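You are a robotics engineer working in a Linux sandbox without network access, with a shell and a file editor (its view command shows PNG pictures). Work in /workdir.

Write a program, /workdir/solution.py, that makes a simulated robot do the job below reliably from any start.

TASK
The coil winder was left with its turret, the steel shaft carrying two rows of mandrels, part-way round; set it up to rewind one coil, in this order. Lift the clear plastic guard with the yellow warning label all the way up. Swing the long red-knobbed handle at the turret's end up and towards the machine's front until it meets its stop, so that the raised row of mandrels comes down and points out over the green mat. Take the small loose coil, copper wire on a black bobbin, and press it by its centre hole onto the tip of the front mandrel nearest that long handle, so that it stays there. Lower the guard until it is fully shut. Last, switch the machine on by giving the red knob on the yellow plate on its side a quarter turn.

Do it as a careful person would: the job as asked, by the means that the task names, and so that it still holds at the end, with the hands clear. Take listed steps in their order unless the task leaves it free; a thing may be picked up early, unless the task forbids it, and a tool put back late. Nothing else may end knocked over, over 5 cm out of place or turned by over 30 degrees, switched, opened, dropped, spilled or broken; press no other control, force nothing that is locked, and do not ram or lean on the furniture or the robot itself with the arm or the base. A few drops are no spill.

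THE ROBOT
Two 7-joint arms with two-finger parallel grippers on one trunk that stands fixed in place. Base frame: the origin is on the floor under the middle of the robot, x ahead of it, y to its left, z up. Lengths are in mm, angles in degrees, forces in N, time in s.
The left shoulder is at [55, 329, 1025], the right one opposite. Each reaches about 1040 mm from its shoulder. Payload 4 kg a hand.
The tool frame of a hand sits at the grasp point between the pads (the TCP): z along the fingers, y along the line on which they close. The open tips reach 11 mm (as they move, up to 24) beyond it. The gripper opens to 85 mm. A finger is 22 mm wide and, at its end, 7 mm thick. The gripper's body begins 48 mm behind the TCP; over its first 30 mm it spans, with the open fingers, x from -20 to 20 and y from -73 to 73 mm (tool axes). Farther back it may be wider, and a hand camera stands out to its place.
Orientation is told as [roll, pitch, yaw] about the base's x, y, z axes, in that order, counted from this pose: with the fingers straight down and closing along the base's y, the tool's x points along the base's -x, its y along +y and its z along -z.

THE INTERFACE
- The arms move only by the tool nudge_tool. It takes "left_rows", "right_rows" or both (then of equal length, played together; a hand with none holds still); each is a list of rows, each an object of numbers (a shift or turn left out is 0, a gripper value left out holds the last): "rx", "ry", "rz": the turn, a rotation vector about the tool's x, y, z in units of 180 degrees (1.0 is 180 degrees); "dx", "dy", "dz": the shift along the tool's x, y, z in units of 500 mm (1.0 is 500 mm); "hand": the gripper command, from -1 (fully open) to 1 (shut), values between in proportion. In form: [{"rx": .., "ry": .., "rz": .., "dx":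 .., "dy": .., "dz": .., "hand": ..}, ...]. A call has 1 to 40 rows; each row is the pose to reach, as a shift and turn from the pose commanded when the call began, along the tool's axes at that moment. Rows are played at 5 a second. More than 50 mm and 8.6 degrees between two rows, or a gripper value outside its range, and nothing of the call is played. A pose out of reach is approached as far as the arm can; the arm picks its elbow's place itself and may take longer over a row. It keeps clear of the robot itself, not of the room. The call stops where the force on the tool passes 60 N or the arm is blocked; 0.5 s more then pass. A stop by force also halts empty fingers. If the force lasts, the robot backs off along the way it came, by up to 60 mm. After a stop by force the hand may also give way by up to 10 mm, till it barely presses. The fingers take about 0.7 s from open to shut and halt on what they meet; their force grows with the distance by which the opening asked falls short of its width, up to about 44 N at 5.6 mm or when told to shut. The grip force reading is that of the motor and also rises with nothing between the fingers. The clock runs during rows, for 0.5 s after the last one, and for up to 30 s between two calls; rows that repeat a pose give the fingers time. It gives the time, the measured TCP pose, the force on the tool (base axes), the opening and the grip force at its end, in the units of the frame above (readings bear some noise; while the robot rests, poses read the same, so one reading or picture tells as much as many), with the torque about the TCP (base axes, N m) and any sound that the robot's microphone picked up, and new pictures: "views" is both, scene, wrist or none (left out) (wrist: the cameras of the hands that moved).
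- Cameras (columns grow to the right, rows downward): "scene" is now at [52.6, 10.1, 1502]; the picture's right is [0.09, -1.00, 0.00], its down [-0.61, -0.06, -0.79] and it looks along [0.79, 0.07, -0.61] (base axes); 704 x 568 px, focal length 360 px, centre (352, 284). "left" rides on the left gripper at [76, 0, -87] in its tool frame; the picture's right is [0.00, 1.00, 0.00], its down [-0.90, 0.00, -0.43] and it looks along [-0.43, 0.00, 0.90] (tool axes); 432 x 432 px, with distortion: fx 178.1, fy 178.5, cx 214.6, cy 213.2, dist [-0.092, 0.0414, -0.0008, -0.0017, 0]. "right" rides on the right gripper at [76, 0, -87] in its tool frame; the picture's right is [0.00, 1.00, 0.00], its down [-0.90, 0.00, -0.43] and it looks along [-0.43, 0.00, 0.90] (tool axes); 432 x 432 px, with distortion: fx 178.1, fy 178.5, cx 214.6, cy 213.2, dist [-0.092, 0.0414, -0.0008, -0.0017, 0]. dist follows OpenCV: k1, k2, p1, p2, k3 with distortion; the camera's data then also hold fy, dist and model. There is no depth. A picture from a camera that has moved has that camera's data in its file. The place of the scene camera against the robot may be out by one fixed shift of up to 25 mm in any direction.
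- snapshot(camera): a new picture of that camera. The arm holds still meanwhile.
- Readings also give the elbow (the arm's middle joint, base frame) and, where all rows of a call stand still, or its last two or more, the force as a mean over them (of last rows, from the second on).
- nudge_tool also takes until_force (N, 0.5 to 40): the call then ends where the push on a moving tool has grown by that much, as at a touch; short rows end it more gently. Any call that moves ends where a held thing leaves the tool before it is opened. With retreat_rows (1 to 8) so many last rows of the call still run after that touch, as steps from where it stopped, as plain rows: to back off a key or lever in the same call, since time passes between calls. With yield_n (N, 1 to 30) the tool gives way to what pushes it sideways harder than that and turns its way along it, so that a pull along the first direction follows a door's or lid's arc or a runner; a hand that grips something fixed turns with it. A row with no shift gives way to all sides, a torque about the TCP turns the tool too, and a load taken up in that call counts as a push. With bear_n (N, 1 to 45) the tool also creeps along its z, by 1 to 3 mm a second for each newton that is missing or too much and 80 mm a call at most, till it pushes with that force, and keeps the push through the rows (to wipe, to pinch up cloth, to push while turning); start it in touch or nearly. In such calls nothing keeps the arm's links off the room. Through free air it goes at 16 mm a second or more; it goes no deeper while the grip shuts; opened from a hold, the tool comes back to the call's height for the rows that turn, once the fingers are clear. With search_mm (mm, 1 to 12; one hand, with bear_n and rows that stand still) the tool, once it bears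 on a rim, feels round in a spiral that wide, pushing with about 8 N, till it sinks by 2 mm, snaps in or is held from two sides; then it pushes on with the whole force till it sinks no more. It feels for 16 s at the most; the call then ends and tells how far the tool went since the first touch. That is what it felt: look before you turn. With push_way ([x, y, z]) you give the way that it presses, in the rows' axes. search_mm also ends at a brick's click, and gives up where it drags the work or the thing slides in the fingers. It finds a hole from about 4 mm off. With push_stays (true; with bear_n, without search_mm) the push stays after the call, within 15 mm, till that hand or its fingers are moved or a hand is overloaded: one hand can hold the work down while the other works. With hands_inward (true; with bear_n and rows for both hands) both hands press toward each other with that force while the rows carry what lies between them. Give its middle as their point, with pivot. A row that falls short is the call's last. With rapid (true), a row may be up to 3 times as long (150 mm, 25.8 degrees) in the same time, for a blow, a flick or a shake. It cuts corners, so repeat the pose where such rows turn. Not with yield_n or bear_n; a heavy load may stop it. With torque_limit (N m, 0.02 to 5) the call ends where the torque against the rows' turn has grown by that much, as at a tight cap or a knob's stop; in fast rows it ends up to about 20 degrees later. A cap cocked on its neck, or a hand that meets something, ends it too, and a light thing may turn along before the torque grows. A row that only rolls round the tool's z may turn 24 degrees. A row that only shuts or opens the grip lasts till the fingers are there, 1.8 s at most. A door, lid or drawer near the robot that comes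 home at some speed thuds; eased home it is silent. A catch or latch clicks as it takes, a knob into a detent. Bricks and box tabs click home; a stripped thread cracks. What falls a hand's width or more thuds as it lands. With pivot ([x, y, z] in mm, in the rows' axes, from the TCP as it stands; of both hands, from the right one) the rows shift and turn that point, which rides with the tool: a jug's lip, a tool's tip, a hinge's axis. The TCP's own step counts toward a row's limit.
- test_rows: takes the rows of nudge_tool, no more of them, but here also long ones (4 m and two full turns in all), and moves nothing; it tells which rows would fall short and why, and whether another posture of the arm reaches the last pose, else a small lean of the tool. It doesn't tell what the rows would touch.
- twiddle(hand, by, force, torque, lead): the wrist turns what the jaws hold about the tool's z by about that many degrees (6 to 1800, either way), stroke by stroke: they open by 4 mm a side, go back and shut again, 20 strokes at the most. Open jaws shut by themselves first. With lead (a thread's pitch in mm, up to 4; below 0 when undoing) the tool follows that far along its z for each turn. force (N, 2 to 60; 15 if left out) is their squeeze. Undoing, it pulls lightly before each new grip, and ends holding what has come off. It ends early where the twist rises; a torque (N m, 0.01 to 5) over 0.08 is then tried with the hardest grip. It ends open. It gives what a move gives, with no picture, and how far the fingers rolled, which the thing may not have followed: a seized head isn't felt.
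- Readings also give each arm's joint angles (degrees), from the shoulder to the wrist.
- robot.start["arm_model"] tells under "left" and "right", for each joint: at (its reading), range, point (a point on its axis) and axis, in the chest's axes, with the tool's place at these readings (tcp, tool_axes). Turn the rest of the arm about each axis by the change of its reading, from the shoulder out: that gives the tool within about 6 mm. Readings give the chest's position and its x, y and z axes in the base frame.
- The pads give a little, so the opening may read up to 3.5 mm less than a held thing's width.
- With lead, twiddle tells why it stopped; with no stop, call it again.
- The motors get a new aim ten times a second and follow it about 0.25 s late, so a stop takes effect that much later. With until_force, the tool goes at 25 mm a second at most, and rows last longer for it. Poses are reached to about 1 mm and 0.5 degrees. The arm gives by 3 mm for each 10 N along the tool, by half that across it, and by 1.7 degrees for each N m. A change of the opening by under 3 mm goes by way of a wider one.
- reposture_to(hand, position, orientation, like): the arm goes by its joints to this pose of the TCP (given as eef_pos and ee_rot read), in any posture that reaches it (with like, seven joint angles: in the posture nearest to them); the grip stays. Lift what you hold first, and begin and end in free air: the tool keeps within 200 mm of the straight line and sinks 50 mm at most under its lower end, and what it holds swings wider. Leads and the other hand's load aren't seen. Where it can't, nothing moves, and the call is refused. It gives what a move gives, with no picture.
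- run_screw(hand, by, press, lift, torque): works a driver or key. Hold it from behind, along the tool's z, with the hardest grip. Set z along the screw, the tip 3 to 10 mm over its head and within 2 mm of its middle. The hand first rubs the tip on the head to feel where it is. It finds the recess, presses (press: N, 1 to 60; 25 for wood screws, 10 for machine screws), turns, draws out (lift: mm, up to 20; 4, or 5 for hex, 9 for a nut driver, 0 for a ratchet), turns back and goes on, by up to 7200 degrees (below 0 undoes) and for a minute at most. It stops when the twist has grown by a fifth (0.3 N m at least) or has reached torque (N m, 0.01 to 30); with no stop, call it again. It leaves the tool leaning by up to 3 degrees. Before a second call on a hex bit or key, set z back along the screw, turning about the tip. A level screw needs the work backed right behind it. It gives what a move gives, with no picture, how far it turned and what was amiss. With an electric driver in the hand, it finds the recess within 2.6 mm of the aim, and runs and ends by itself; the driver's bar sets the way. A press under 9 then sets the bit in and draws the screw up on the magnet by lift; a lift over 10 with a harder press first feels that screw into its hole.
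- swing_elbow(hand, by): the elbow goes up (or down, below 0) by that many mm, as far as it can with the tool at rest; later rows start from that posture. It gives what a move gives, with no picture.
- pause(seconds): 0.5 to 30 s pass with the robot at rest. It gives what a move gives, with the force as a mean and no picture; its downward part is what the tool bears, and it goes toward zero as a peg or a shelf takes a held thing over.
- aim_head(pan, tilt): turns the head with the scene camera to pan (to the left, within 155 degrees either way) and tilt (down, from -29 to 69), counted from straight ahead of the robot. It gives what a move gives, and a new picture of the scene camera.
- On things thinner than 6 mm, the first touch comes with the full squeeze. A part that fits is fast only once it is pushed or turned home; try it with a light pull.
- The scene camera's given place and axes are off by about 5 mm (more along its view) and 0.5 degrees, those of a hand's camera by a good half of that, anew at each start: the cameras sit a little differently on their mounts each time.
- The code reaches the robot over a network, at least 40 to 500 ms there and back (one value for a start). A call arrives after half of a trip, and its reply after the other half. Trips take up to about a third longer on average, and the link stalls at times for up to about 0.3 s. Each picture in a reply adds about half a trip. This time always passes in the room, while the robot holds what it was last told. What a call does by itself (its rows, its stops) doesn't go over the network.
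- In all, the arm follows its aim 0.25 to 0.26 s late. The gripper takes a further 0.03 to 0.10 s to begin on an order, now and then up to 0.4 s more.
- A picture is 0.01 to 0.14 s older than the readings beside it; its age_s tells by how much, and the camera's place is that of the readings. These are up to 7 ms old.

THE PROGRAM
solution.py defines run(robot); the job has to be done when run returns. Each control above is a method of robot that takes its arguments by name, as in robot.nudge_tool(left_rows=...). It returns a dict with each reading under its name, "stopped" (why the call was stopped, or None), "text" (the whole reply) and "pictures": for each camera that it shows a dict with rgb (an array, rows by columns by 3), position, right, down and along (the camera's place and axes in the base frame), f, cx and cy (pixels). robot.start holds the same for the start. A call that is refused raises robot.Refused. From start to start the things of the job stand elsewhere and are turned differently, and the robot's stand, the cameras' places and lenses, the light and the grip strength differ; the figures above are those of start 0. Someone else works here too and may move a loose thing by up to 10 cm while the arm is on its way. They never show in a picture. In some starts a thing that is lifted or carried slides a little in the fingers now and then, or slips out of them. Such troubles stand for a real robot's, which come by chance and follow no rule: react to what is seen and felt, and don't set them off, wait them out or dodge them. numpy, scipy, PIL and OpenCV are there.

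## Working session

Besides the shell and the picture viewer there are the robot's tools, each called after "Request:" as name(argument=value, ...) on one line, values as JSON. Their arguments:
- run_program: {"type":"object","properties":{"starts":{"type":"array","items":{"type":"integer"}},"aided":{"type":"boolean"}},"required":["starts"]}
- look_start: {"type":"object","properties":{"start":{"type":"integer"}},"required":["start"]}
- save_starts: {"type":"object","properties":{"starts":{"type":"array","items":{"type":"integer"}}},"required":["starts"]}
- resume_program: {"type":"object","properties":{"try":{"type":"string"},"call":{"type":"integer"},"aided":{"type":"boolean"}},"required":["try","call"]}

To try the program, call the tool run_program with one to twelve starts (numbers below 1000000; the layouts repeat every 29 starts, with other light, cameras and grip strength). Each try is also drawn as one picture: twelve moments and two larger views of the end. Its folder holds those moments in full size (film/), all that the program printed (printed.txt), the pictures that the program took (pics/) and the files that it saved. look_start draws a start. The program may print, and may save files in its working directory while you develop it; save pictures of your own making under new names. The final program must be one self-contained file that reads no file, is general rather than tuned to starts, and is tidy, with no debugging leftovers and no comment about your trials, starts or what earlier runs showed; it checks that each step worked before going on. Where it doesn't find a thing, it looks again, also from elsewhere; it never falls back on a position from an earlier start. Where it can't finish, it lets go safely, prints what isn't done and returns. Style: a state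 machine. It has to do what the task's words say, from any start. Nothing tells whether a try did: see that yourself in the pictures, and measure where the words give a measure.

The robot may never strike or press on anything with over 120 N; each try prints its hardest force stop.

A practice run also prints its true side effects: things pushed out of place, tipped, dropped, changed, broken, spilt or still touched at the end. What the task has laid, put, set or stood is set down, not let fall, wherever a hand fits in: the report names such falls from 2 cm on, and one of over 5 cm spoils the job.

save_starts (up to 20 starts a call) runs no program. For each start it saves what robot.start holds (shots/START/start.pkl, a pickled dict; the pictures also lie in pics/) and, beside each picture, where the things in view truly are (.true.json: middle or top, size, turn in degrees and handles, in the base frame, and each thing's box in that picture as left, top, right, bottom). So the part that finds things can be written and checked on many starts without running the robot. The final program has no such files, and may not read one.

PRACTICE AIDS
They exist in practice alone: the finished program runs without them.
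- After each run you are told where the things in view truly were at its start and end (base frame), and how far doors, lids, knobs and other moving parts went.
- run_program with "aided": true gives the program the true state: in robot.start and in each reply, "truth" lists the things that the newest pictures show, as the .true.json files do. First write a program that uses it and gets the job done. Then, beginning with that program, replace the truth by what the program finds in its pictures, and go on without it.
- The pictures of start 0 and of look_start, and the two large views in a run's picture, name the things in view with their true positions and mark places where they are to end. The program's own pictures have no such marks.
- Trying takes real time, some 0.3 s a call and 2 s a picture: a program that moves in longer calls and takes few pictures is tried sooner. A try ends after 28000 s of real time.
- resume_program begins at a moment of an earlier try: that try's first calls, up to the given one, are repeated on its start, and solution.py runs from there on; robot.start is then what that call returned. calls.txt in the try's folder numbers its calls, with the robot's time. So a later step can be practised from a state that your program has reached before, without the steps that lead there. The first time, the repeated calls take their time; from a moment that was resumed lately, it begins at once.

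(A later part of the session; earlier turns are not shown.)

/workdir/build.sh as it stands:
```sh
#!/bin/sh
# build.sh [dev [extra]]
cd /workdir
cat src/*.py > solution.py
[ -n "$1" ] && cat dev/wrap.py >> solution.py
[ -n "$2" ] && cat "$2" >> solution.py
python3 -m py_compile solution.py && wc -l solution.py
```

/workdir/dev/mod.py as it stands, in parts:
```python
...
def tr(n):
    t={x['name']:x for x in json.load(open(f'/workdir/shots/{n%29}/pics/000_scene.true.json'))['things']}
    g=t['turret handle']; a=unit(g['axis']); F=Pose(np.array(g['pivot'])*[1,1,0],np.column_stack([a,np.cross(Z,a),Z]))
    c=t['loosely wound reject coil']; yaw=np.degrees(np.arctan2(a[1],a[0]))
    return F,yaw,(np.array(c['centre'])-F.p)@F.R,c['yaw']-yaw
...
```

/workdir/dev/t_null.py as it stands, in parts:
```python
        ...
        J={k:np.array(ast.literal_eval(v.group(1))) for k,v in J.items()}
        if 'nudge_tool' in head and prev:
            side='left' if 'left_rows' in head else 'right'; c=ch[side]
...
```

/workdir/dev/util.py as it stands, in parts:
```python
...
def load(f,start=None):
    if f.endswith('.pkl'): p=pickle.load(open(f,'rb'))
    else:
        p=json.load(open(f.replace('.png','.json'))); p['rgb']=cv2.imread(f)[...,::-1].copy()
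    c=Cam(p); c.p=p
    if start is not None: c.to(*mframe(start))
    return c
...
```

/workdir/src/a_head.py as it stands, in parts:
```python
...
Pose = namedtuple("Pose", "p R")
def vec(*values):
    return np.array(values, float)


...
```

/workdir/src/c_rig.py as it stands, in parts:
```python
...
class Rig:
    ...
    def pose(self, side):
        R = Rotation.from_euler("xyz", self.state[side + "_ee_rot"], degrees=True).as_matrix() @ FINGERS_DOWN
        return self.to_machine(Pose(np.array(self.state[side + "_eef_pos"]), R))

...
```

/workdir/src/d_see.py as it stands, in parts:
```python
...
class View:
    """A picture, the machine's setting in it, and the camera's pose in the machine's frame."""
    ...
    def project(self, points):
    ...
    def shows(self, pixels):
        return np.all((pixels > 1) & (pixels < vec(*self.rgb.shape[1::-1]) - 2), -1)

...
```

View /workdir/runs/013_start5/film.png

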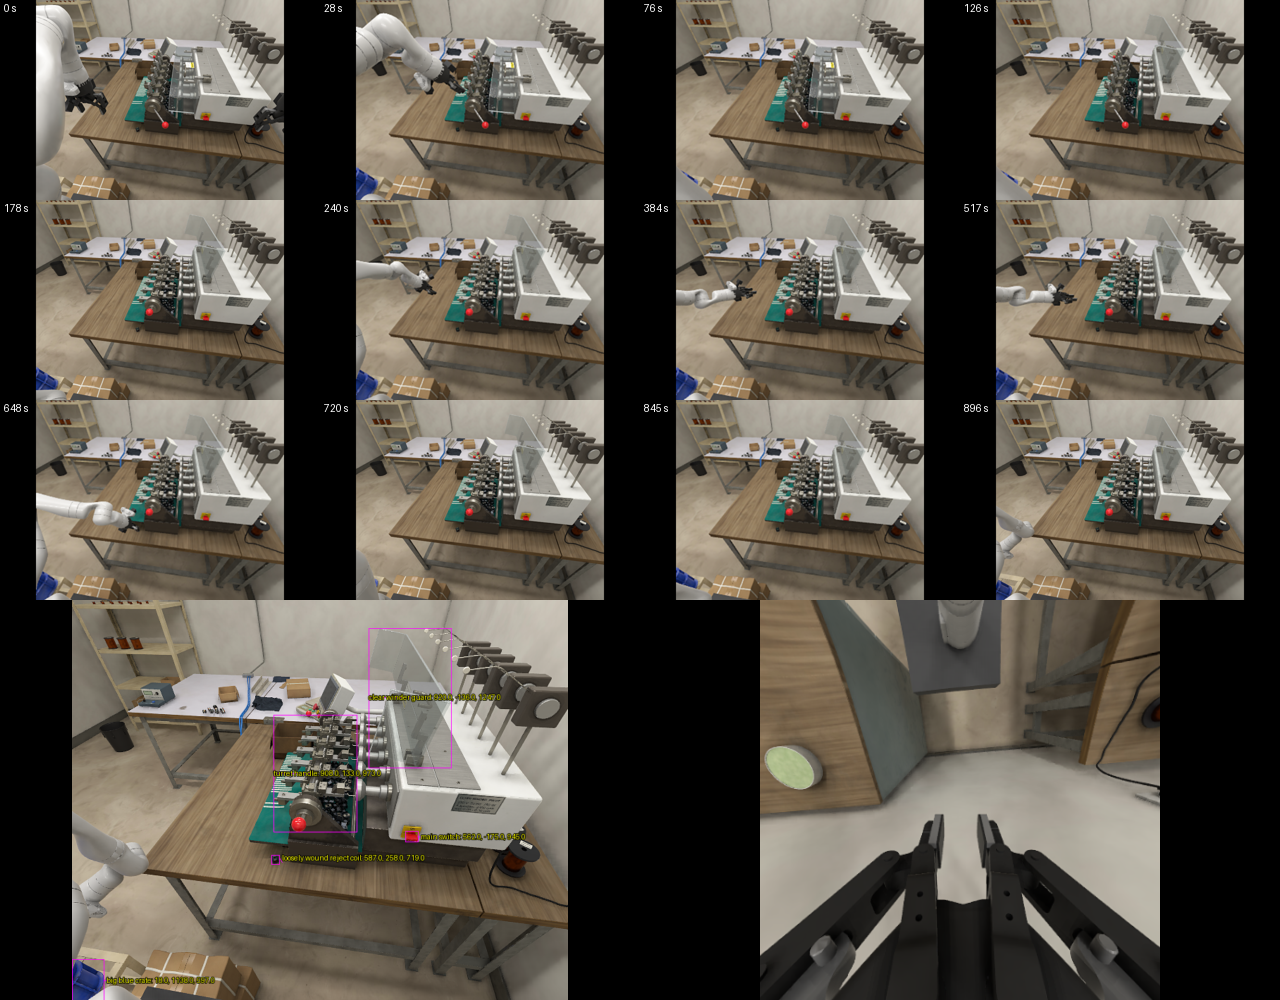

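```bash
cd /workdir && tail -32 runs/013_start5/log.txt | sed -E 's/nudge_tool //; s/guard=.*coil=/coil=/; s/array//; s/Grasp//' | cut -c1-240; grep -n -E "STOP" runs/013_start5/log.txt | cut -c1-250; python3 - <<'EOF'
import json,glob,collections
exec(open('/workdir/dev/mod.py').read())
names=collections.defaultdict(list)
for n in range(29):
    F=tr(n)[0]
    for f in glob.glob(f'/workdir/shots/{n}/pics/*.true.json'):
        for t in json.load(open(f))['things']:
            if 'centre' in t and 'moves' not in t: names[t['name']].append((n,np.round((np.array(t['centre'])-F.p)@F.R).tolist(),t.get('size')))
for k,v in names.items():
    if 'reject' in k: continue
    print(k,len(v),sorted({str(x[1]) for x in v})[:12],v[0][2])
EOF
```

```text
311 t842 rep left p[-1155.0, 203.0, 1942.0] dq3 
312 t845 rep left p[-1339.0, 373.0, 1497.0] dq1 
313 t848 rep left p[-1092.0, 365.0, 1194.0] dq1 
314 t0 snapshot scene
  >> coil_spots (0.2s) [[-312.0, 124.0, 710.0], [-110.0, 140.0, 800.0], [138.0, 136.0, 800.0], [-94.0, 164.0, 800.0]]
  >> choose (0.0s) Move #0  merit 33.3 q[-17.0, 49.0, -43.0, 130.0, 129.0, 44.0, -130.0]
315 t852 rep left p[-1019.0, 72.0, 1124.0] dq4 
316 t854 rep left p[-775.0, 13.0, 1169.0] dq3 
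317 t857 rep left p[-563.0, -76.0, 1005.0] dq5 
318 t860 rep left p[-576.0, -48.0, 802.0] dq2 
319 t862 rep left p[-355.0, 124.0, 786.0] dq2 
320 t0 snapshot left
  >> learn (2.1s) [901.37, 135.86, 0.04, 79.87] doubt [0.14, 0.17, 0.04, 0.22] seen [('l', 'mat', 29)]
  >> coil_spots (0.1s) [[-306.0, 124.0, 710.0]]
  >> fit (1.0s) [-314.2, 122.5, 719.5] x[-0.32, 0.95, 0.0] z[0.0, 0.0, 1.0] misfit 0.27
  >> find_coil (4.1s) ======== -> TAKE_COIL
  >> choose (3.5s) Delivery #8 Delivery(grasp=(side='left', axis=0, sign=1, tilt=55), roll=([0., 0., 1.])) merit 0.0 q[3.0, 69.0, -47.0, 135.0, -54.0, -98.0, 17.0]
321 t872 rep left p[-457.0, 222.0, 798.0] dq2 
322 t875 rep left p[-563.0, -40.0, 789.0] dq1 
323 t878 rep left p[-530.0, -193.0, 855.0] dq2 
324 t880 rep left p[-428.0, -177.0, 844.0] dq2 
325 t883 rep left p[-396.0, -33.0, 828.0] dq4 
326 t885 rep left p[-375.0, 102.0, 786.0] dq4 
327 t0 snapshot left
  >> fit (0.0s) [-314.2, 122.2, 719.5] x[-0.44, 0.9, 0.0] z[0.0, 0.0, 1.0] misfit 0.35
  !! track: the coil is no longer where it was
  !! take_coil: the coil is no longer where it was
  >> choose (0.1s) Move #2  merit 39.7 q[111.0, -11.0, -82.0, 78.0, -12.0, 103.0, -161.0]
328 t889 rep left p[-562.0, 245.0, 785.0] dq4 
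329 t892 rep left p[-514.0, 446.0, 727.0] dq4 
330 t894 rep left p[-661.0, 721.0, 707.0] dq2 
331 t896 rep left p[-642.0, 733.0, 715.0] dq36 want[-24.0, 42.0, -26.0, 61.0, -54.0, -49.0, -81.0] got[-49.0, 75.0, -14.0, 88.0, -90.0, -78.0, -74.0]  STOP stopped (left hand): the held thing left the tool; the commanded pose is now the mea
568:331 t896 rep left p[-642.0, 733.0, 715.0] dq36 want[-24.0, 42.0, -26.0, 61.0, -54.0, -49.0, -81.0] got[-49.0, 75.0, -14.0, 88.0, -90.0, -78.0, -74.0]  STOP stopped (left hand): the held thing left the tool; the commanded pose is now the measured 
coil winder cord 3 ['[-338.0, -742.0, 779.0]'] None
low wire spool 3 ['[-226.0, -714.0, 764.0]'] [92.0, 92.0, 100.0]
coil winder plug 3 ['[-371.0, -891.0, 950.0]'] [36.0, 40.0, 43.0]
empty bobbin 6 ['[-149.0, -121.0, 809.0]', '[-173.0, -93.0, 831.0]'] [26.0, 24.0, 19.0]
```

```bash
cd /workdir && cat > dev/x_round.py <<'EOF'
def _main(job, robot):
    for pan in (-150, -90, 60, 110, 155):
        r = robot.aim_head(pan=pan, tilt=35)
        T = r.get("truth") or []
        for t in (T["things"] if isinstance(T, dict) else T):
            print(pan, t["name"], t.get("centre"), t.get("size"))
EOF
./build.sh dev dev/x_round.py
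```

```text
1448 solution.py
```

Request:
run_program(starts=[5,13], aided=true)

```text
start 5: the program ran to its end; ended at 12 s after 5 calls; force stops 0; side effects: none; picture: runs/014_start5/film.png
truly, at the start (base frame, mm): clear winder guard middle [920.0, -41.0, 1077.0], turned to -0.0 degrees (shut 0.0, open 100.0); turret handle middle [908.0, 132.0, 972.0], turned to 80.0 degrees (shut 0.0, open 180.0); loosely wound reject coil middle [587.0, 258.0, 719.0], turned -153.0 degrees; sixth side A mandrel top [674.0, 185.0, 1083.0], turned -180.0 degrees; main switch middle [562.0, -175.0, 945.0], turned to 0.0 degrees (shut 0.0, open 90.0); sixth winding flyer middle [674.0, -44.0, 1007.0], turned to 0.0 degrees (shut 0.0, open 360.0)
truly, at the end (base frame, mm): clear winder guard middle [920.0, -41.0, 1077.0], turned to -0.0 degrees (shut 0.0, open 100.0); turret handle middle [908.0, 132.0, 972.0], turned to 80.0 degrees (shut 0.0, open 180.0); loosely wound reject coil middle [587.0, 258.0, 719.0], turned -153.0 degrees; sixth winding flyer middle [674.0, -44.0, 1007.0], turned to 0.0 degrees (shut 0.0, open 360.0)
truly, parts that move: clear winder guard turns from 0 (shut) to 100 (open) degrees: -0 at the start, -0 to -0 on the way, -0 at the end; turret handle turns from 0 (shut) to 180 (open) degrees: 80 at the start, 80 to 80 on the way, 80 at the end; main switch turns from 0 (shut) to 90 (open) degrees: 0 at the start, 0 to 0 on the way, 0 at the end; sixth winding flyer turns from 0 (shut) to 360 (open) degrees: 0 at the start, 0 to 0 on the way, 0 at the end
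-150 clear winder guard [920.0, -41.0, 1077.0] None
-150 turret handle [908.0, 132.0, 972.0] None
-150 loosely wound reject coil [587.0, 258.0, 719.0] [26.0, 24.0, 19.0]
-150 sixth winding flyer [674.0, -44.0, 1007.0] None
-90 clear winder guard [920.0, -41.0, 1077.0] None
-90 turret handle [908.0, 132.0, 972.0] None
-90 loosely wound reject coil [587.0, 258.0, 719.0] [26.0, 24.0, 19.0]
-90 sixth winding flyer [674.0, -44.0, 1007.0] None
60 clear winder guard [920.0, -41.0, 1077.0] None
60 turret handle [908.0, 132.0, 972.0] None
60 loosely wound reject coil [587.0, 258.0, 719.0] [26.0, 24.0, 19.0]
60 sixth side A mandrel None [8.0, 19.0]
60 sixth winding flyer [674.0, -44.0, 1007.0] None
110 clear winder guard [920.0, -41.0, 1077.0] None
110 turret handle [908.0, 132.0, 972.0] None
110 loosely wound reject coil [587.0, 258.0, 719.0] [26.0, 24.0, 19.0]
110 sixth winding flyer [674.0, -44.0, 1007.0] None
155 clear winder guard [920.0, -41.0, 1077.0] None
155 turret handle [908.0, 132.0, 972.0] None
155 loosely wound reject coil [587.0, 258.0, 719.0] [26.0, 24.0, 19.0]
155 sixth winding flyer [674.0, -44.0, 1007.0] None
frame [0.0, 0.0, 0.0, 0.0] calls 5 cpu 0

start 13: the program ran to its end; ended at 10 s after 5 calls; force stops 0; side effects: none; picture: runs/014_start13/film.png
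truly, at the start (base frame, mm): clear winder guard middle [551.0, -750.0, 1077.0], turned to -0.0 degrees (shut 0.0, open 100.0); turret handle middle [665.0, -619.0, 972.0], turned to 80.0 degrees (shut 0.0, open 180.0); loosely wound reject coil middle [686.0, -181.0, 719.0], turned 6.0 degrees; sixth side A mandrel top [536.0, -417.0, 1083.0], turned 135.0 degrees; main switch middle [203.0, -592.0, 945.0], turned to 0.0 degrees (shut 0.0, open 90.0); sixth winding flyer middle [375.0, -578.0, 1007.0], turned to 0.0 degrees (shut 0.0, open 360.0); fifth winding flyer middle [446.0, -649.0, 1007.0], turned to 0.0 degrees (shut 0.0, open 360.0); fourth winding flyer middle [516.0, -719.0, 1007.0], turned to 0.0 degrees (shut 0.0, open 360.0); empty bobbin middle [472.0, -556.0, 831.0], turned -32.0 degrees; empty bobbin middle [469.0, -593.0, 809.0], turned -110.0 degrees
truly, at the end (base frame, mm): clear winder guard middle [551.0, -750.0, 1077.0], turned to -0.0 degrees (shut 0.0, open 100.0); turret handle middle [665.0, -619.0, 972.0], turned to 80.0 degrees (shut 0.0, open 180.0); loosely wound reject coil middle [686.0, -181.0, 719.0], turned 6.0 degrees; sixth side A mandrel top [536.0, -417.0, 1083.0], turned 135.0 degrees; main switch middle [203.0, -592.0, 945.0], turned to 0.0 degrees (shut 0.0, open 90.0); sixth winding flyer middle [375.0, -578.0, 1007.0], turned to 0.0 degrees (shut 0.0, open 360.0)
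truly, parts that move: clear winder guard turns from 0 (shut) to 100 (open) degrees: -0 at the start, -0 to -0 on the way, -0 at the end; turret handle turns from 0 (shut) to 180 (open) degrees: 80 at the start, 80 to 80 on the way, 80 at the end; main switch turns from 0 (shut) to 90 (open) degrees: 0 at the start, 0 to 0 on the way, 0 at the end; sixth winding flyer turns from 0 (shut) to 360 (open) degrees: 0 at the start, 0 to 0 on the way, 0 at the end; fifth winding flyer turns from 0 (shut) to 360 (open) degrees: 0 at the start, 0 to 0 on the way, 0 at the end; fourth winding flyer turns from 0 (shut) to 360 (open) degrees: 0 at the start, 0 to 0 on the way, 0 at the end
-150 clear winder guard [551.0, -750.0, 1077.0] None
-150 turret handle [665.0, -619.0, 972.0] None
-150 loosely wound reject coil [686.0, -181.0, 719.0] [26.0, 24.0, 19.0]
-150 sixth side A mandrel None [8.0, 19.0]
-150 main switch [203.0, -592.0, 945.0] None
-150 sixth winding flyer [375.0, -578.0, 1007.0] None
-90 clear winder guard [551.0, -750.0, 1077.0] None
-90 turret handle [665.0, -619.0, 972.0] None
-90 loosely wound reject coil [686.0, -181.0, 719.0] [26.0, 24.0, 19.0]
-90 sixth side A mandrel None [8.0, 19.0]
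-90 main switch [203.0, -592.0, 945.0] None
-90 sixth winding flyer [375.0, -578.0, 1007.0] None
-90 fifth winding flyer [446.0, -649.0, 1007.0] None
-90 fourth winding flyer [516.0, -719.0, 1007.0] None
-90 empty bobbin [431.0, -545.0, 832.0] [26.0, 24.0, 19.0]
-90 empty bobbin [427.0, -546.0, 812.0] [26.0, 24.0, 19.0]
-90 empty bobbin [447.0, -570.0, 812.0] [26.0, 24.0, 19.0]
-90 empty bobbin [472.0, -556.0, 831.0] [26.0, 24.0, 19.0]
-90 empty bobbin [469.0, -593.0, 809.0] [26.0, 24.0, 19.0]
-90 empty bobbin [459.0, -542.0, 812.0] [26.0, 24.0, 19.0]
60 clear winder guard [551.0, -750.0, 1077.0] None
60 turret handle [665.0, -619.0, 972.0] None
60 loosely wound reject coil [686.0, -181.0, 719.0] [26.0, 24.0, 19.0]
60 sixth side A mandrel None [8.0, 19.0]
60 main switch [203.0, -592.0, 945.0] None
60 sixth winding flyer [375.0, -578.0, 1007.0] None
110 clear winder guard [551.0, -750.0, 1077.0] None
110 turret handle [665.0, -619.0, 972.0] None
110 loosely wound reject coil [686.0, -181.0, 719.0] [26.0, 24.0, 19.0]
110 sixth side A mandrel None [8.0, 19.0]
110 main switch [203.0, -592.0, 945.0] None
110 sixth winding flyer [375.0, -578.0, 1007.0] None
155 clear winder guard [551.0, -750.0, 1077.0] None
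155 turret handle [665.0, -619.0, 972.0] None
155 loosely wound reject coil [686.0, -181.0, 719.0] [26.0, 24.0, 19.0]
155 sixth side A mandrel None [8.0, 19.0]
155 main switch [203.0, -592.0, 945.0] None
155 sixth winding flyer [375.0, -578.0, 1007.0] None
frame [0.0, 0.0, 0.0, 0.0] calls 5 cpu 0
```

```bash
cd /workdir && cat > dev/v_round.py <<'EOF'
exec(open('/workdir/dev/mod.py').read())
rows=[]
for n in (5,13):
    F=tr(n)[0]; row=[]
    for _,cam,pic,*_ in pickle.load(open(f'/workdir/runs/014_start{n}/pics.pkl','rb')):
        v=View(cam,pic,None); v.pose=Pose((v.given.p-F.p)@F.R,F.R.T@v.given.R)
        im=np.ascontiguousarray(pic['rgb'][...,::-1])
        for x in range(-2400,601,300):
            for y in range(-900,2101,300):
                p=vec(x,y,0)
                if (p-v.pose.p)@v.pose.R[:,2]>100:
                    u=v.project(p)
                    if v.shows(u): cv2.circle(im,tuple(u.astype(int).tolist()),2,(255,0,255),-1); cv2.putText(im,f'{x//100},{y//100}',tuple((u+2).astype(int).tolist()),0,.33,(0,255,255),1)
        row.append(im)
    rows.append(row)
cv2.imwrite('/tmp/r.png',np.vstack([np.hstack([rows[0][2],rows[0][3]]),np.hstack([rows[1][3],rows[1][4]]),np.hstack([rows[0][0],rows[1][0]])]))
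EOF
python3 dev/v_round.py
```

```text
(no output)
```

View /tmp/r.png

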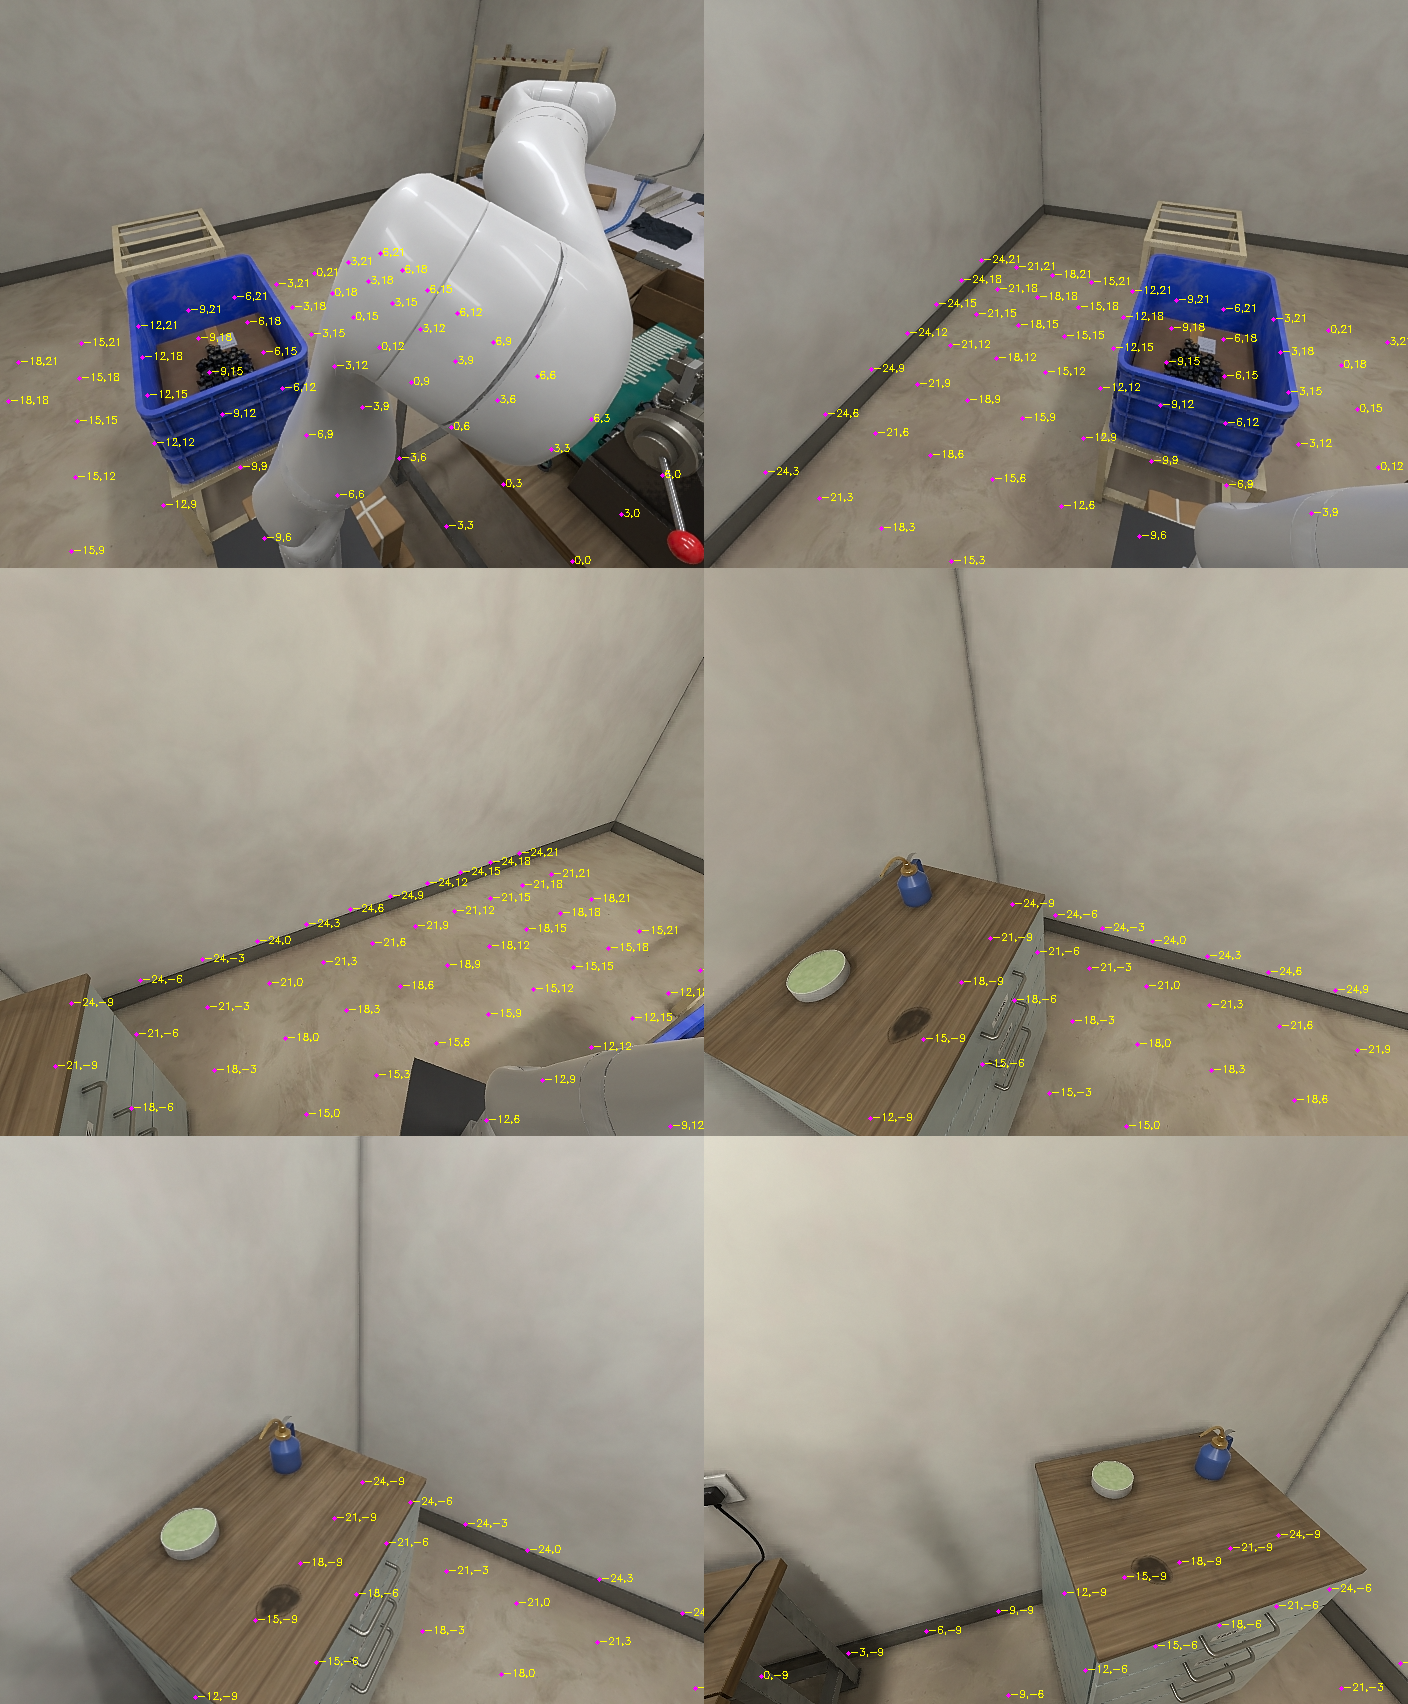

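```bash
cd /workdir && for s in 2 11 15 10 13; do echo "== $s"; awk '/-> PRESS_COIL/{f=1} /-> SHUT_GUARD/{f=0} f' runs/013_start$s/log.txt | grep -E "nudge_tool|fit|see_grip" | sed -E 's/nudge_tool //; s/guard=.*coil=/coil=/; s/STOP stopped in row ([0-9]+) \(left hand\): (.{25}).*(coil=|$)/STOP\1 \2 \3/; s/switch.*//' | cut -c1-210; done; for s in 2 11 15 10; do awk '/-> SWITCH_ON/{f=1} f' runs/013_start$s/log.txt | grep -E "nudge_tool|choose.*Stroke|angle_of" | sed -E 's/nudge_tool //; s/guard=.*switch=/switch=/' | cut -c1-200 | sed -n 1,9p; done
```

```text
== 2
  >> fit (0.1s) [-224.3, 166.9, 937.4] x[0.01, 0.0, -1.0] z[-0.05, 1.0, 0.0] misfit 0.36
  >> see_grip (0.1s) [-5.1, 0.6, 16.1] x[0.01, -1.0, 0.0] z[0.67, 0.0, -0.74]
91 t206 left rows5 p[-233.3, 161.2, 936.6] z[0.67, -0.74, -0.0] F[0.5, -0.2, -0.5] T[0.0, 0.01, 0.03] w25.9  coil=[-228.1, 145.1, 937.0],-143.0,90 
92 t208 left rows3 p[-233.1, 158.7, 936.4] z[0.67, -0.74, -0.0] F[0.4, 0.2, 0.5] T[-0.02, 0.03, 0.01] w25.9  coil=[-228.1, 143.1, 937.0],-12.0,90 
93 t211 left rows14 p[-232.6, 146.4, 936.8] z[0.67, -0.74, -0.0] F[0.2, 0.6, -0.5] T[-0.01, 0.02, -0.02] w25.9 {'until_force': 4} STOP12 the force on the tool cha 
94 t218 left rows4 p[-234.2, 131.6, 936.7] z[0.71, -0.71, 0.01] F[0.9, 0.3, -0.3] T[0.01, -0.0, -0.05] w25.9 {'bear_n': 22, 'search_mm': 7} STOP4 it sank and bears again,  
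95 t221 left rows11 p[-233.9, 131.6, 936.7] z[0.69, -0.72, 0.01] F[-10.0, 28.1, 3.4] T[-0.38, -0.03, 0.2] w25.9 {'bear_n': 28} coil=[-228.2, 116.1, 937.0],-80.0,91 
96 t223 left rows2 p[-234.0, 131.7, 936.6] z[0.7, -0.72, 0.01] F[0.4, 0.2, 0.6] T[0.03, -0.0, 0.02] w44.9  coil=[-228.2, 116.1, 937.0],-89.0,91 
97 t226 left rows11 p[-231.8, 153.5, 937.0] z[0.67, -0.74, -0.0] F[0.4, 0.1, -0.1] T[0.01, 0.03, -0.01] w44.9  coil=[-228.2, 116.1, 937.0],-90.0,91 
98 t227 left rows5 p[-265.7, 190.4, 937.9] z[0.67, -0.74, -0.0] F[0.2, -0.1, -0.5] T[0.0, 0.02, -0.01] w44.3  coil=[-228.2, 116.1, 937.0],-90.0,91 
== 11
  >> fit (0.1s) [-226.3, 166.6, 938.4] x[-1.0, -0.06, 0.01] z[-0.06, 1.0, -0.0] misfit 0.22
  >> see_grip (0.1s) [-6.5, 0.7, 14.9] x[-0.75, 0.01, -0.66] z[0.66, -0.0, -0.75]
117 t310 left rows5 p[-230.9, 160.3, 935.9] z[0.66, -0.75, 0.01] F[0.2, 0.2, -1.3] T[0.03, -0.02, 0.01] w23.3  coil=[-226.8, 144.9, 936.0],177.0,90 
118 t312 left rows3 p[-230.9, 159.8, 936.0] z[0.66, -0.75, 0.01] F[0.5, 0.2, 0.5] T[0.03, 0.01, -0.01] w23.3  coil=[-226.8, 143.9, 936.0],177.0,90 
119 t315 left rows14 p[-231.3, 148.2, 936.8] z[0.66, -0.75, 0.01] F[-0.8, 0.6, 0.1] T[0.02, -0.01, 0.02] w23.3 {'until_force': 4} STOP11 the force on the tool cha 
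120 t324 left rows4 p[-233.1, 133.6, 936.5] z[0.71, -0.71, 0.02] F[-0.0, 0.1, 0.5] T[-0.0, 0.01, 0.01] w23.3 {'bear_n': 22, 'search_mm': 7} STOP4 it sank and bears again,  
121 t327 left rows12 p[-232.7, 133.7, 936.6] z[0.69, -0.72, 0.01] F[-8.8, 29.4, 1.9] T[-0.41, -0.02, 0.21] w24.0 {'bear_n': 28} coil=[-227.8, 117.9, 937.0],179.0,90 
122 t329 left rows2 p[-232.7, 134.4, 936.7] z[0.69, -0.72, 0.02] F[-0.3, -0.3, 0.4] T[0.02, -0.02, -0.01] w43.9  coil=[-227.8, 117.9, 937.0],180.0,91 
123 t332 left rows11 p[-230.6, 153.2, 937.1] z[0.66, -0.75, 0.01] F[-0.3, 0.1, 0.3] T[0.02, -0.02, 0.03] w43.9  coil=[-227.8, 117.9, 937.0],180.0,91 
124 t334 left rows5 p[-264.3, 190.8, 936.6] z[0.66, -0.75, 0.01] F[-0.1, 0.2, 0.3] T[0.03, 0.01, 0.01] w43.9  coil=[-227.8, 117.9, 937.0],180.0,91 
== 15
  >> fit (0.1s) [-225.2, 165.5, 937.0] x[0.03, 0.0, -1.0] z[-0.06, 1.0, 0.0] misfit 0.39
  >> see_grip (0.1s) [-6.5, 0.7, 16.7] x[0.02, -1.0, 0.02] z[0.67, 0.0, -0.75]
87 t201 left rows5 p[-232.7, 161.2, 936.9] z[0.67, -0.74, -0.01] F[-0.7, 0.1, 0.5] T[0.05, 0.02, -0.03] w25.9  coil=[-225.3, 145.4, 937.0],126.0,91 
88 t203 left rows3 p[-232.7, 161.4, 935.9] z[0.67, -0.74, -0.02] F[-0.2, -0.1, -0.6] T[0.0, -0.01, 0.0] w25.9  coil=[-225.3, 145.4, 936.0],173.0,90 
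89 t205 left rows15 p[-231.4, 153.8, 935.7] z[0.67, -0.74, -0.02] F[0.5, 0.7, -0.4] T[-0.0, 0.01, 0.01] w25.9 {'until_force': 4} STOP10 the force on the tool cha 
90 t218 left rows4 p[-234.0, 132.7, 937.2] z[0.71, -0.7, -0.01] F[1.1, 1.2, -0.3] T[-0.09, 0.05, -0.1] w25.9 {'bear_n': 22, 'search_mm': 7} STOP4 it sank and bears again,  
91 t221 left rows12 p[-233.6, 132.8, 937.1] z[0.7, -0.72, -0.01] F[-4.4, 28.2, 2.6] T[-0.46, 0.06, 0.38] w25.9 {'bear_n': 28} coil=[-226.3, 117.4, 937.0],86.0,91 
92 t223 left rows2 p[-234.2, 133.9, 936.9] z[0.7, -0.71, -0.01] F[0.3, 0.4, -0.2] T[0.01, -0.02, -0.04] w43.6  coil=[-226.3, 117.4, 937.0],90.0,91 
93 t226 left rows11 p[-231.3, 152.6, 937.9] z[0.67, -0.74, -0.02] F[0.5, -0.2, -0.2] T[0.05, -0.01, 0.02] w43.6  coil=[-226.3, 117.4, 937.0],90.0,91 
94 t228 left rows5 p[-265.5, 188.9, 938.6] z[0.67, -0.74, -0.02] F[1.0, -0.5, 0.5] T[-0.0, 0.01, 0.02] w43.6  coil=[-226.3, 117.4, 937.0],90.0,91 
== 10
  >> fit (0.1s) [-225.0, 168.6, 938.2] x[-0.01, -0.01, -1.0] z[0.01, 1.0, -0.01] misfit 0.50
  >> see_grip (0.1s) [-4.1, 0.9, 13.6] x[-0.01, -1.0, -0.01] z[0.72, -0.0, -0.69]
124 t292 left rows6 p[-233.4, 157.6, 935.9] z[0.72, -0.69, 0.01] F[-0.2, 0.5, 0.2] T[-0.03, 0.0, -0.01] w26.0  coil=[-224.9, 142.8, 936.0],8.0,90 
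125 t293 left rows3 p[-233.5, 156.6, 936.0] z[0.72, -0.69, 0.01] F[-0.1, -0.1, -0.3] T[-0.01, 0.01, 0.02] w26.0  coil=[-224.9, 141.4, 936.0],62.0,90 
126 t296 left rows14 p[-233.1, 149.6, 935.5] z[0.72, -0.69, 0.01] F[-0.8, 0.6, -0.9] T[-0.03, -0.03, 0.01] w26.0 {'until_force': 4} STOP9 the force on the tool cha 
127 t301 left rows4 p[-235.7, 139.9, 937.3] z[0.75, -0.66, 0.0] F[1.8, 1.3, 0.0] T[-0.03, 0.01, -0.08] w26.0 {'bear_n': 22, 'search_mm': 7} STOP4 it sank and bears again,  
128 t304 left rows11 p[-235.6, 137.4, 937.0] z[0.75, -0.66, 0.01] F[3.5, 27.1, 1.3] T[-0.06, 0.0, 0.08] w26.0 {'bear_n': 28} coil=[-226.4, 123.0, 937.0],18.0,89 
129 t307 left rows11 p[-234.7, 131.1, 936.8] z[0.73, -0.68, 0.02] F[1.6, 1.3, -0.5] T[-0.06, 0.0, -0.14] w26.0 {'bear_n': 34} STOP11 the arm was blocked (hand 
130 t311 left rows10 p[-235.4, 130.6, 936.7] z[0.76, -0.65, 0.02] F[2.3, 2.3, 0.1] T[-0.12, 0.01, -0.1] w26.0 {'bear_n': 38} STOP10 the arm was blocked (hand 
131 t312 left rows2 p[-235.7, 129.3, 936.8] z[0.76, -0.66, 0.01] F[-0.1, 0.9, 0.2] T[-0.01, 0.0, -0.02] w43.8  coil=[-226.4, 116.0, 937.0],-135.0,91 
132 t315 left rows11 p[-235.5, 175.2, 936.3] z[0.76, -0.65, 0.01] F[-0.4, 0.0, -0.3] T[-0.01, -0.01, -0.01] w43.8  coil=[-226.4, 116.0, 937.0],-135.0,91 
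133 t316 left rows5 p[-274.4, 207.9, 936.3] z[0.76, -0.65, 0.01] F[-0.0, -0.7, 0.5] T[-0.01, 0.02, -0.01] w43.8  coil=[-226.4, 116.0, 937.0],-135.0,91 
== 13
  >> fit (0.0s) [-228.2, 167.3, 937.8] x[0.02, -0.0, -1.0] z[-0.03, 1.0, -0.01] misfit 0.49
  >> see_grip (0.1s) [-6.5, 1.1, 14.4] x[0.01, -1.0, 0.01] z[0.69, -0.0, -0.73]
90 t204 left rows5 p[-231.6, 158.9, 936.4] z[0.69, -0.72, -0.02] F[-0.6, 0.9, -0.7] T[-0.01, -0.02, 0.01] w25.5  coil=[-226.6, 142.5, 936.0],128.0,90 
91 t205 left rows3 p[-231.6, 159.9, 935.1] z[0.68, -0.73, -0.01] F[0.4, 0.7, -0.2] T[-0.01, -0.01, -0.02] w25.5  coil=[-226.6, 143.9, 935.0],120.0,90 
92 t208 left rows15 p[-231.6, 149.1, 937.3] z[0.68, -0.73, -0.01] F[-0.2, 0.6, 0.3] T[-0.0, -0.01, -0.02] w25.5 {'until_force': 4} STOP10 the force on the tool cha 
93 t215 left rows4 p[-232.6, 133.9, 936.5] z[0.72, -0.7, -0.0] F[0.8, -0.4, 0.4] T[-0.02, -0.02, -0.05] w25.5 {'bear_n': 22, 'search_mm': 7} STOP4 it sank and bears again,  
94 t218 left rows11 p[-232.2, 133.6, 937.0] z[0.71, -0.7, -0.01] F[-16.0, 28.5, 0.4] T[-0.25, -0.06, -0.01] w25.9 {'bear_n': 28} coil=[-226.6, 118.4, 937.0],-168.0,91 
95 t220 left rows2 p[-231.7, 132.9, 936.7] z[0.71, -0.7, -0.01] F[0.8, -0.1, -0.6] T[-0.02, -0.01, 0.01] w43.6  coil=[-226.6, 118.4, 937.0],-136.0,91 
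96 t223 left rows11 p[-230.7, 145.2, 937.2] z[0.69, -0.72, -0.01] F[-0.1, 0.5, 1.8] T[-0.04, 0.06, 0.02] w43.6  coil=[-226.6, 118.4, 937.0],-135.0,91 
97 t224 left rows5 p[-265.8, 182.4, 938.0] z[0.69, -0.72, -0.01] F[0.4, -0.8, 0.2] T[-0.03, 0.0, 0.0] w43.6  coil=[-226.6, 118.4, 937.0],-135.0,91 
  >> angle_of (0.0s) switch -0.9
  >> choose (0.1s) Stroke #0  merit 22.6 q[87.0, 66.0, 17.0, 79.0, 89.0, 72.0, -55.0]
148 t339 left rows2 p[-743.8, 526.8, 1195.2] z[0.0, 0.0, -1.0] F[0.8, 0.2, 0.2] T[0.0, 0.0, -0.01] w29.6  switch=0.0
154 t353 left rows9 p[-358.1, -308.8, 945.9] z[1.0, 0.0, -0.0] F[0.1, -0.4, -0.6] T[-0.01, -0.02, -0.04] w29.6  switch=0.0
155 t354 left rows2 p[-361.0, -310.2, 945.1] z[1.0, -0.0, -0.0] F[-3.9, -0.7, 0.8] T[0.12, 0.03, 0.03] w8.7  switch=-0.0
156 t362 left rows35 p[-360.8, -309.9, 944.7] z[1.0, -0.0, 0.0] F[-6.5, 0.7, 0.5] T[-1.13, -0.03, -0.02] w10.4  | heard: click switch=90.0
157 t364 left rows2 p[-360.7, -310.0, 945.0] z[1.0, -0.0, 0.0] F[0.0, 0.0, -0.1] T[0.01, -0.0, 0.02] w29.6  switch=90.0
158 t366 left rows7 p[-414.9, -306.2, 945.5] z[1.0, -0.0, -0.0] F[0.1, -0.4, -0.1] T[0.04, 0.02, 0.02] w29.6  switch=90.0
  >> angle_of (0.0s) switch 83.3
  >> angle_of (0.0s) switch -1.4
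  >> choose (0.1s) Stroke #0  merit 26.8 q[55.0, 74.0, -39.0, 74.0, 131.0, 103.0, -42.0]
158 t430 left rows2 p[-684.5, 457.6, 1195.4] z[0.0, 0.0, -1.0] F[0.4, 0.5, 0.1] T[-0.03, -0.02, -0.01] w30.1  switch=0.0
172 t463 left rows9 p[-359.0, -308.9, 945.1] z[1.0, -0.0, -0.0] F[0.3, 0.2, 0.1] T[-0.02, 0.03, -0.03] w30.1  switch=0.0
173 t465 left rows2 p[-359.0, -309.0, 945.0] z[1.0, -0.0, 0.0] F[-0.1, 0.5, -1.0] T[0.06, -0.05, 0.11] w8.9  switch=0.2
174 t473 left rows35 p[-359.1, -308.3, 944.5] z[1.0, 0.0, -0.0] F[-2.0, 2.6, -0.1] T[-0.63, 0.08, 0.08] w10.7  | heard: click switch=90.0
175 t474 left rows2 p[-359.1, -309.2, 945.6] z[1.0, 0.0, -0.0] F[0.5, 0.1, -1.8] T[0.05, 0.02, -0.01] w29.7  switch=90.0
176 t476 left rows7 p[-419.6, -308.5, 944.5] z[1.0, -0.0, -0.0] F[0.3, 0.1, 1.3] T[0.03, -0.0, 0.0] w29.7  switch=90.0
  >> angle_of (0.0s) switch 86.0
  >> angle_of (0.0s) switch -1.5
  >> choose (0.1s) Stroke #0  merit 26.8 q[70.0, 63.0, -4.0, 87.0, 108.0, 84.0, -61.0]
148 t351 left rows2 p[-1045.6, 453.5, 1194.6] z[0.0, 0.0, -1.0] F[0.2, 0.0, -0.3] T[0.0, 0.0, 0.02] w29.6  switch=0.0
162 t386 left rows9 p[-359.1, -309.1, 945.1] z[1.0, 0.0, 0.0] F[-0.8, 0.4, 0.2] T[-0.01, -0.02, -0.03] w29.6  switch=0.0
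163 t388 left rows2 p[-359.1, -309.1, 945.1] z[1.0, 0.0, 0.0] F[1.0, -0.1, -0.3] T[0.04, 0.18, 0.16] w9.0  switch=0.1
164 t396 left rows35 p[-359.1, -308.8, 945.3] z[1.0, 0.0, -0.01] F[0.3, -0.3, -1.6] T[-1.18, -0.01, -0.01] w10.3  | heard: click switch=90.0
165 t398 left rows2 p[-359.1, -309.0, 946.3] z[1.0, 0.0, -0.0] F[-0.1, -0.4, 0.7] T[0.01, 0.03, -0.02] w29.9  switch=90.0
166 t400 left rows7 p[-419.1, -308.8, 944.5] z[1.0, -0.0, -0.01] F[-0.0, 0.8, 1.2] T[0.02, 0.01, 0.02] w29.9  switch=90.0
  >> angle_of (0.0s) switch 85.4
  >> angle_of (0.0s) switch -1.2
  >> choose (3.0s) Stroke #82  merit 0.0 q[16.0, -30.0, 28.0, 139.0, 33.0, 53.0, 129.0]
167 t408 right rows2 p[-354.1, -457.6, 1194.6] z[-0.0, -0.0, -1.0] F[0.4, -0.1, 0.3] T[-0.01, -0.01, -0.01] w47.5  switch=0.0
172 t420 right rows9 p[-354.3, -309.2, 957.5] z[0.38, -0.0, -0.93] F[0.1, -0.2, 0.1] T[0.01, -0.01, 0.02] w47.5  switch=0.0
173 t421 right rows2 p[-354.3, -309.7, 957.6] z[0.38, -0.0, -0.93] F[1.0, -2.3, 0.0] T[-0.02, -0.12, 0.02] w32.0  switch=0.2
174 t429 right rows35 p[-354.1, -321.1, 944.1] z[0.38, 0.92, 0.08] F[-3.1, -2.4, 3.8] T[-0.49, -0.02, 0.02] w32.3  | heard: click switch=90.0
175 t430 right rows2 p[-354.1, -321.1, 944.1] z[0.38, 0.92, 0.08] F[-0.1, 0.0, 0.6] T[-0.02, 0.02, 0.0] w48.3  switch=90.0
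176 t432 right rows7 p[-390.1, -352.2, 940.7] z[0.37, 0.92, 0.09] F[-0.3, 0.0, -0.3] T[0.02, -0.01, 0.0] w48.3  switch=90.0
  >> angle_of (0.0s) switch 90.1
```

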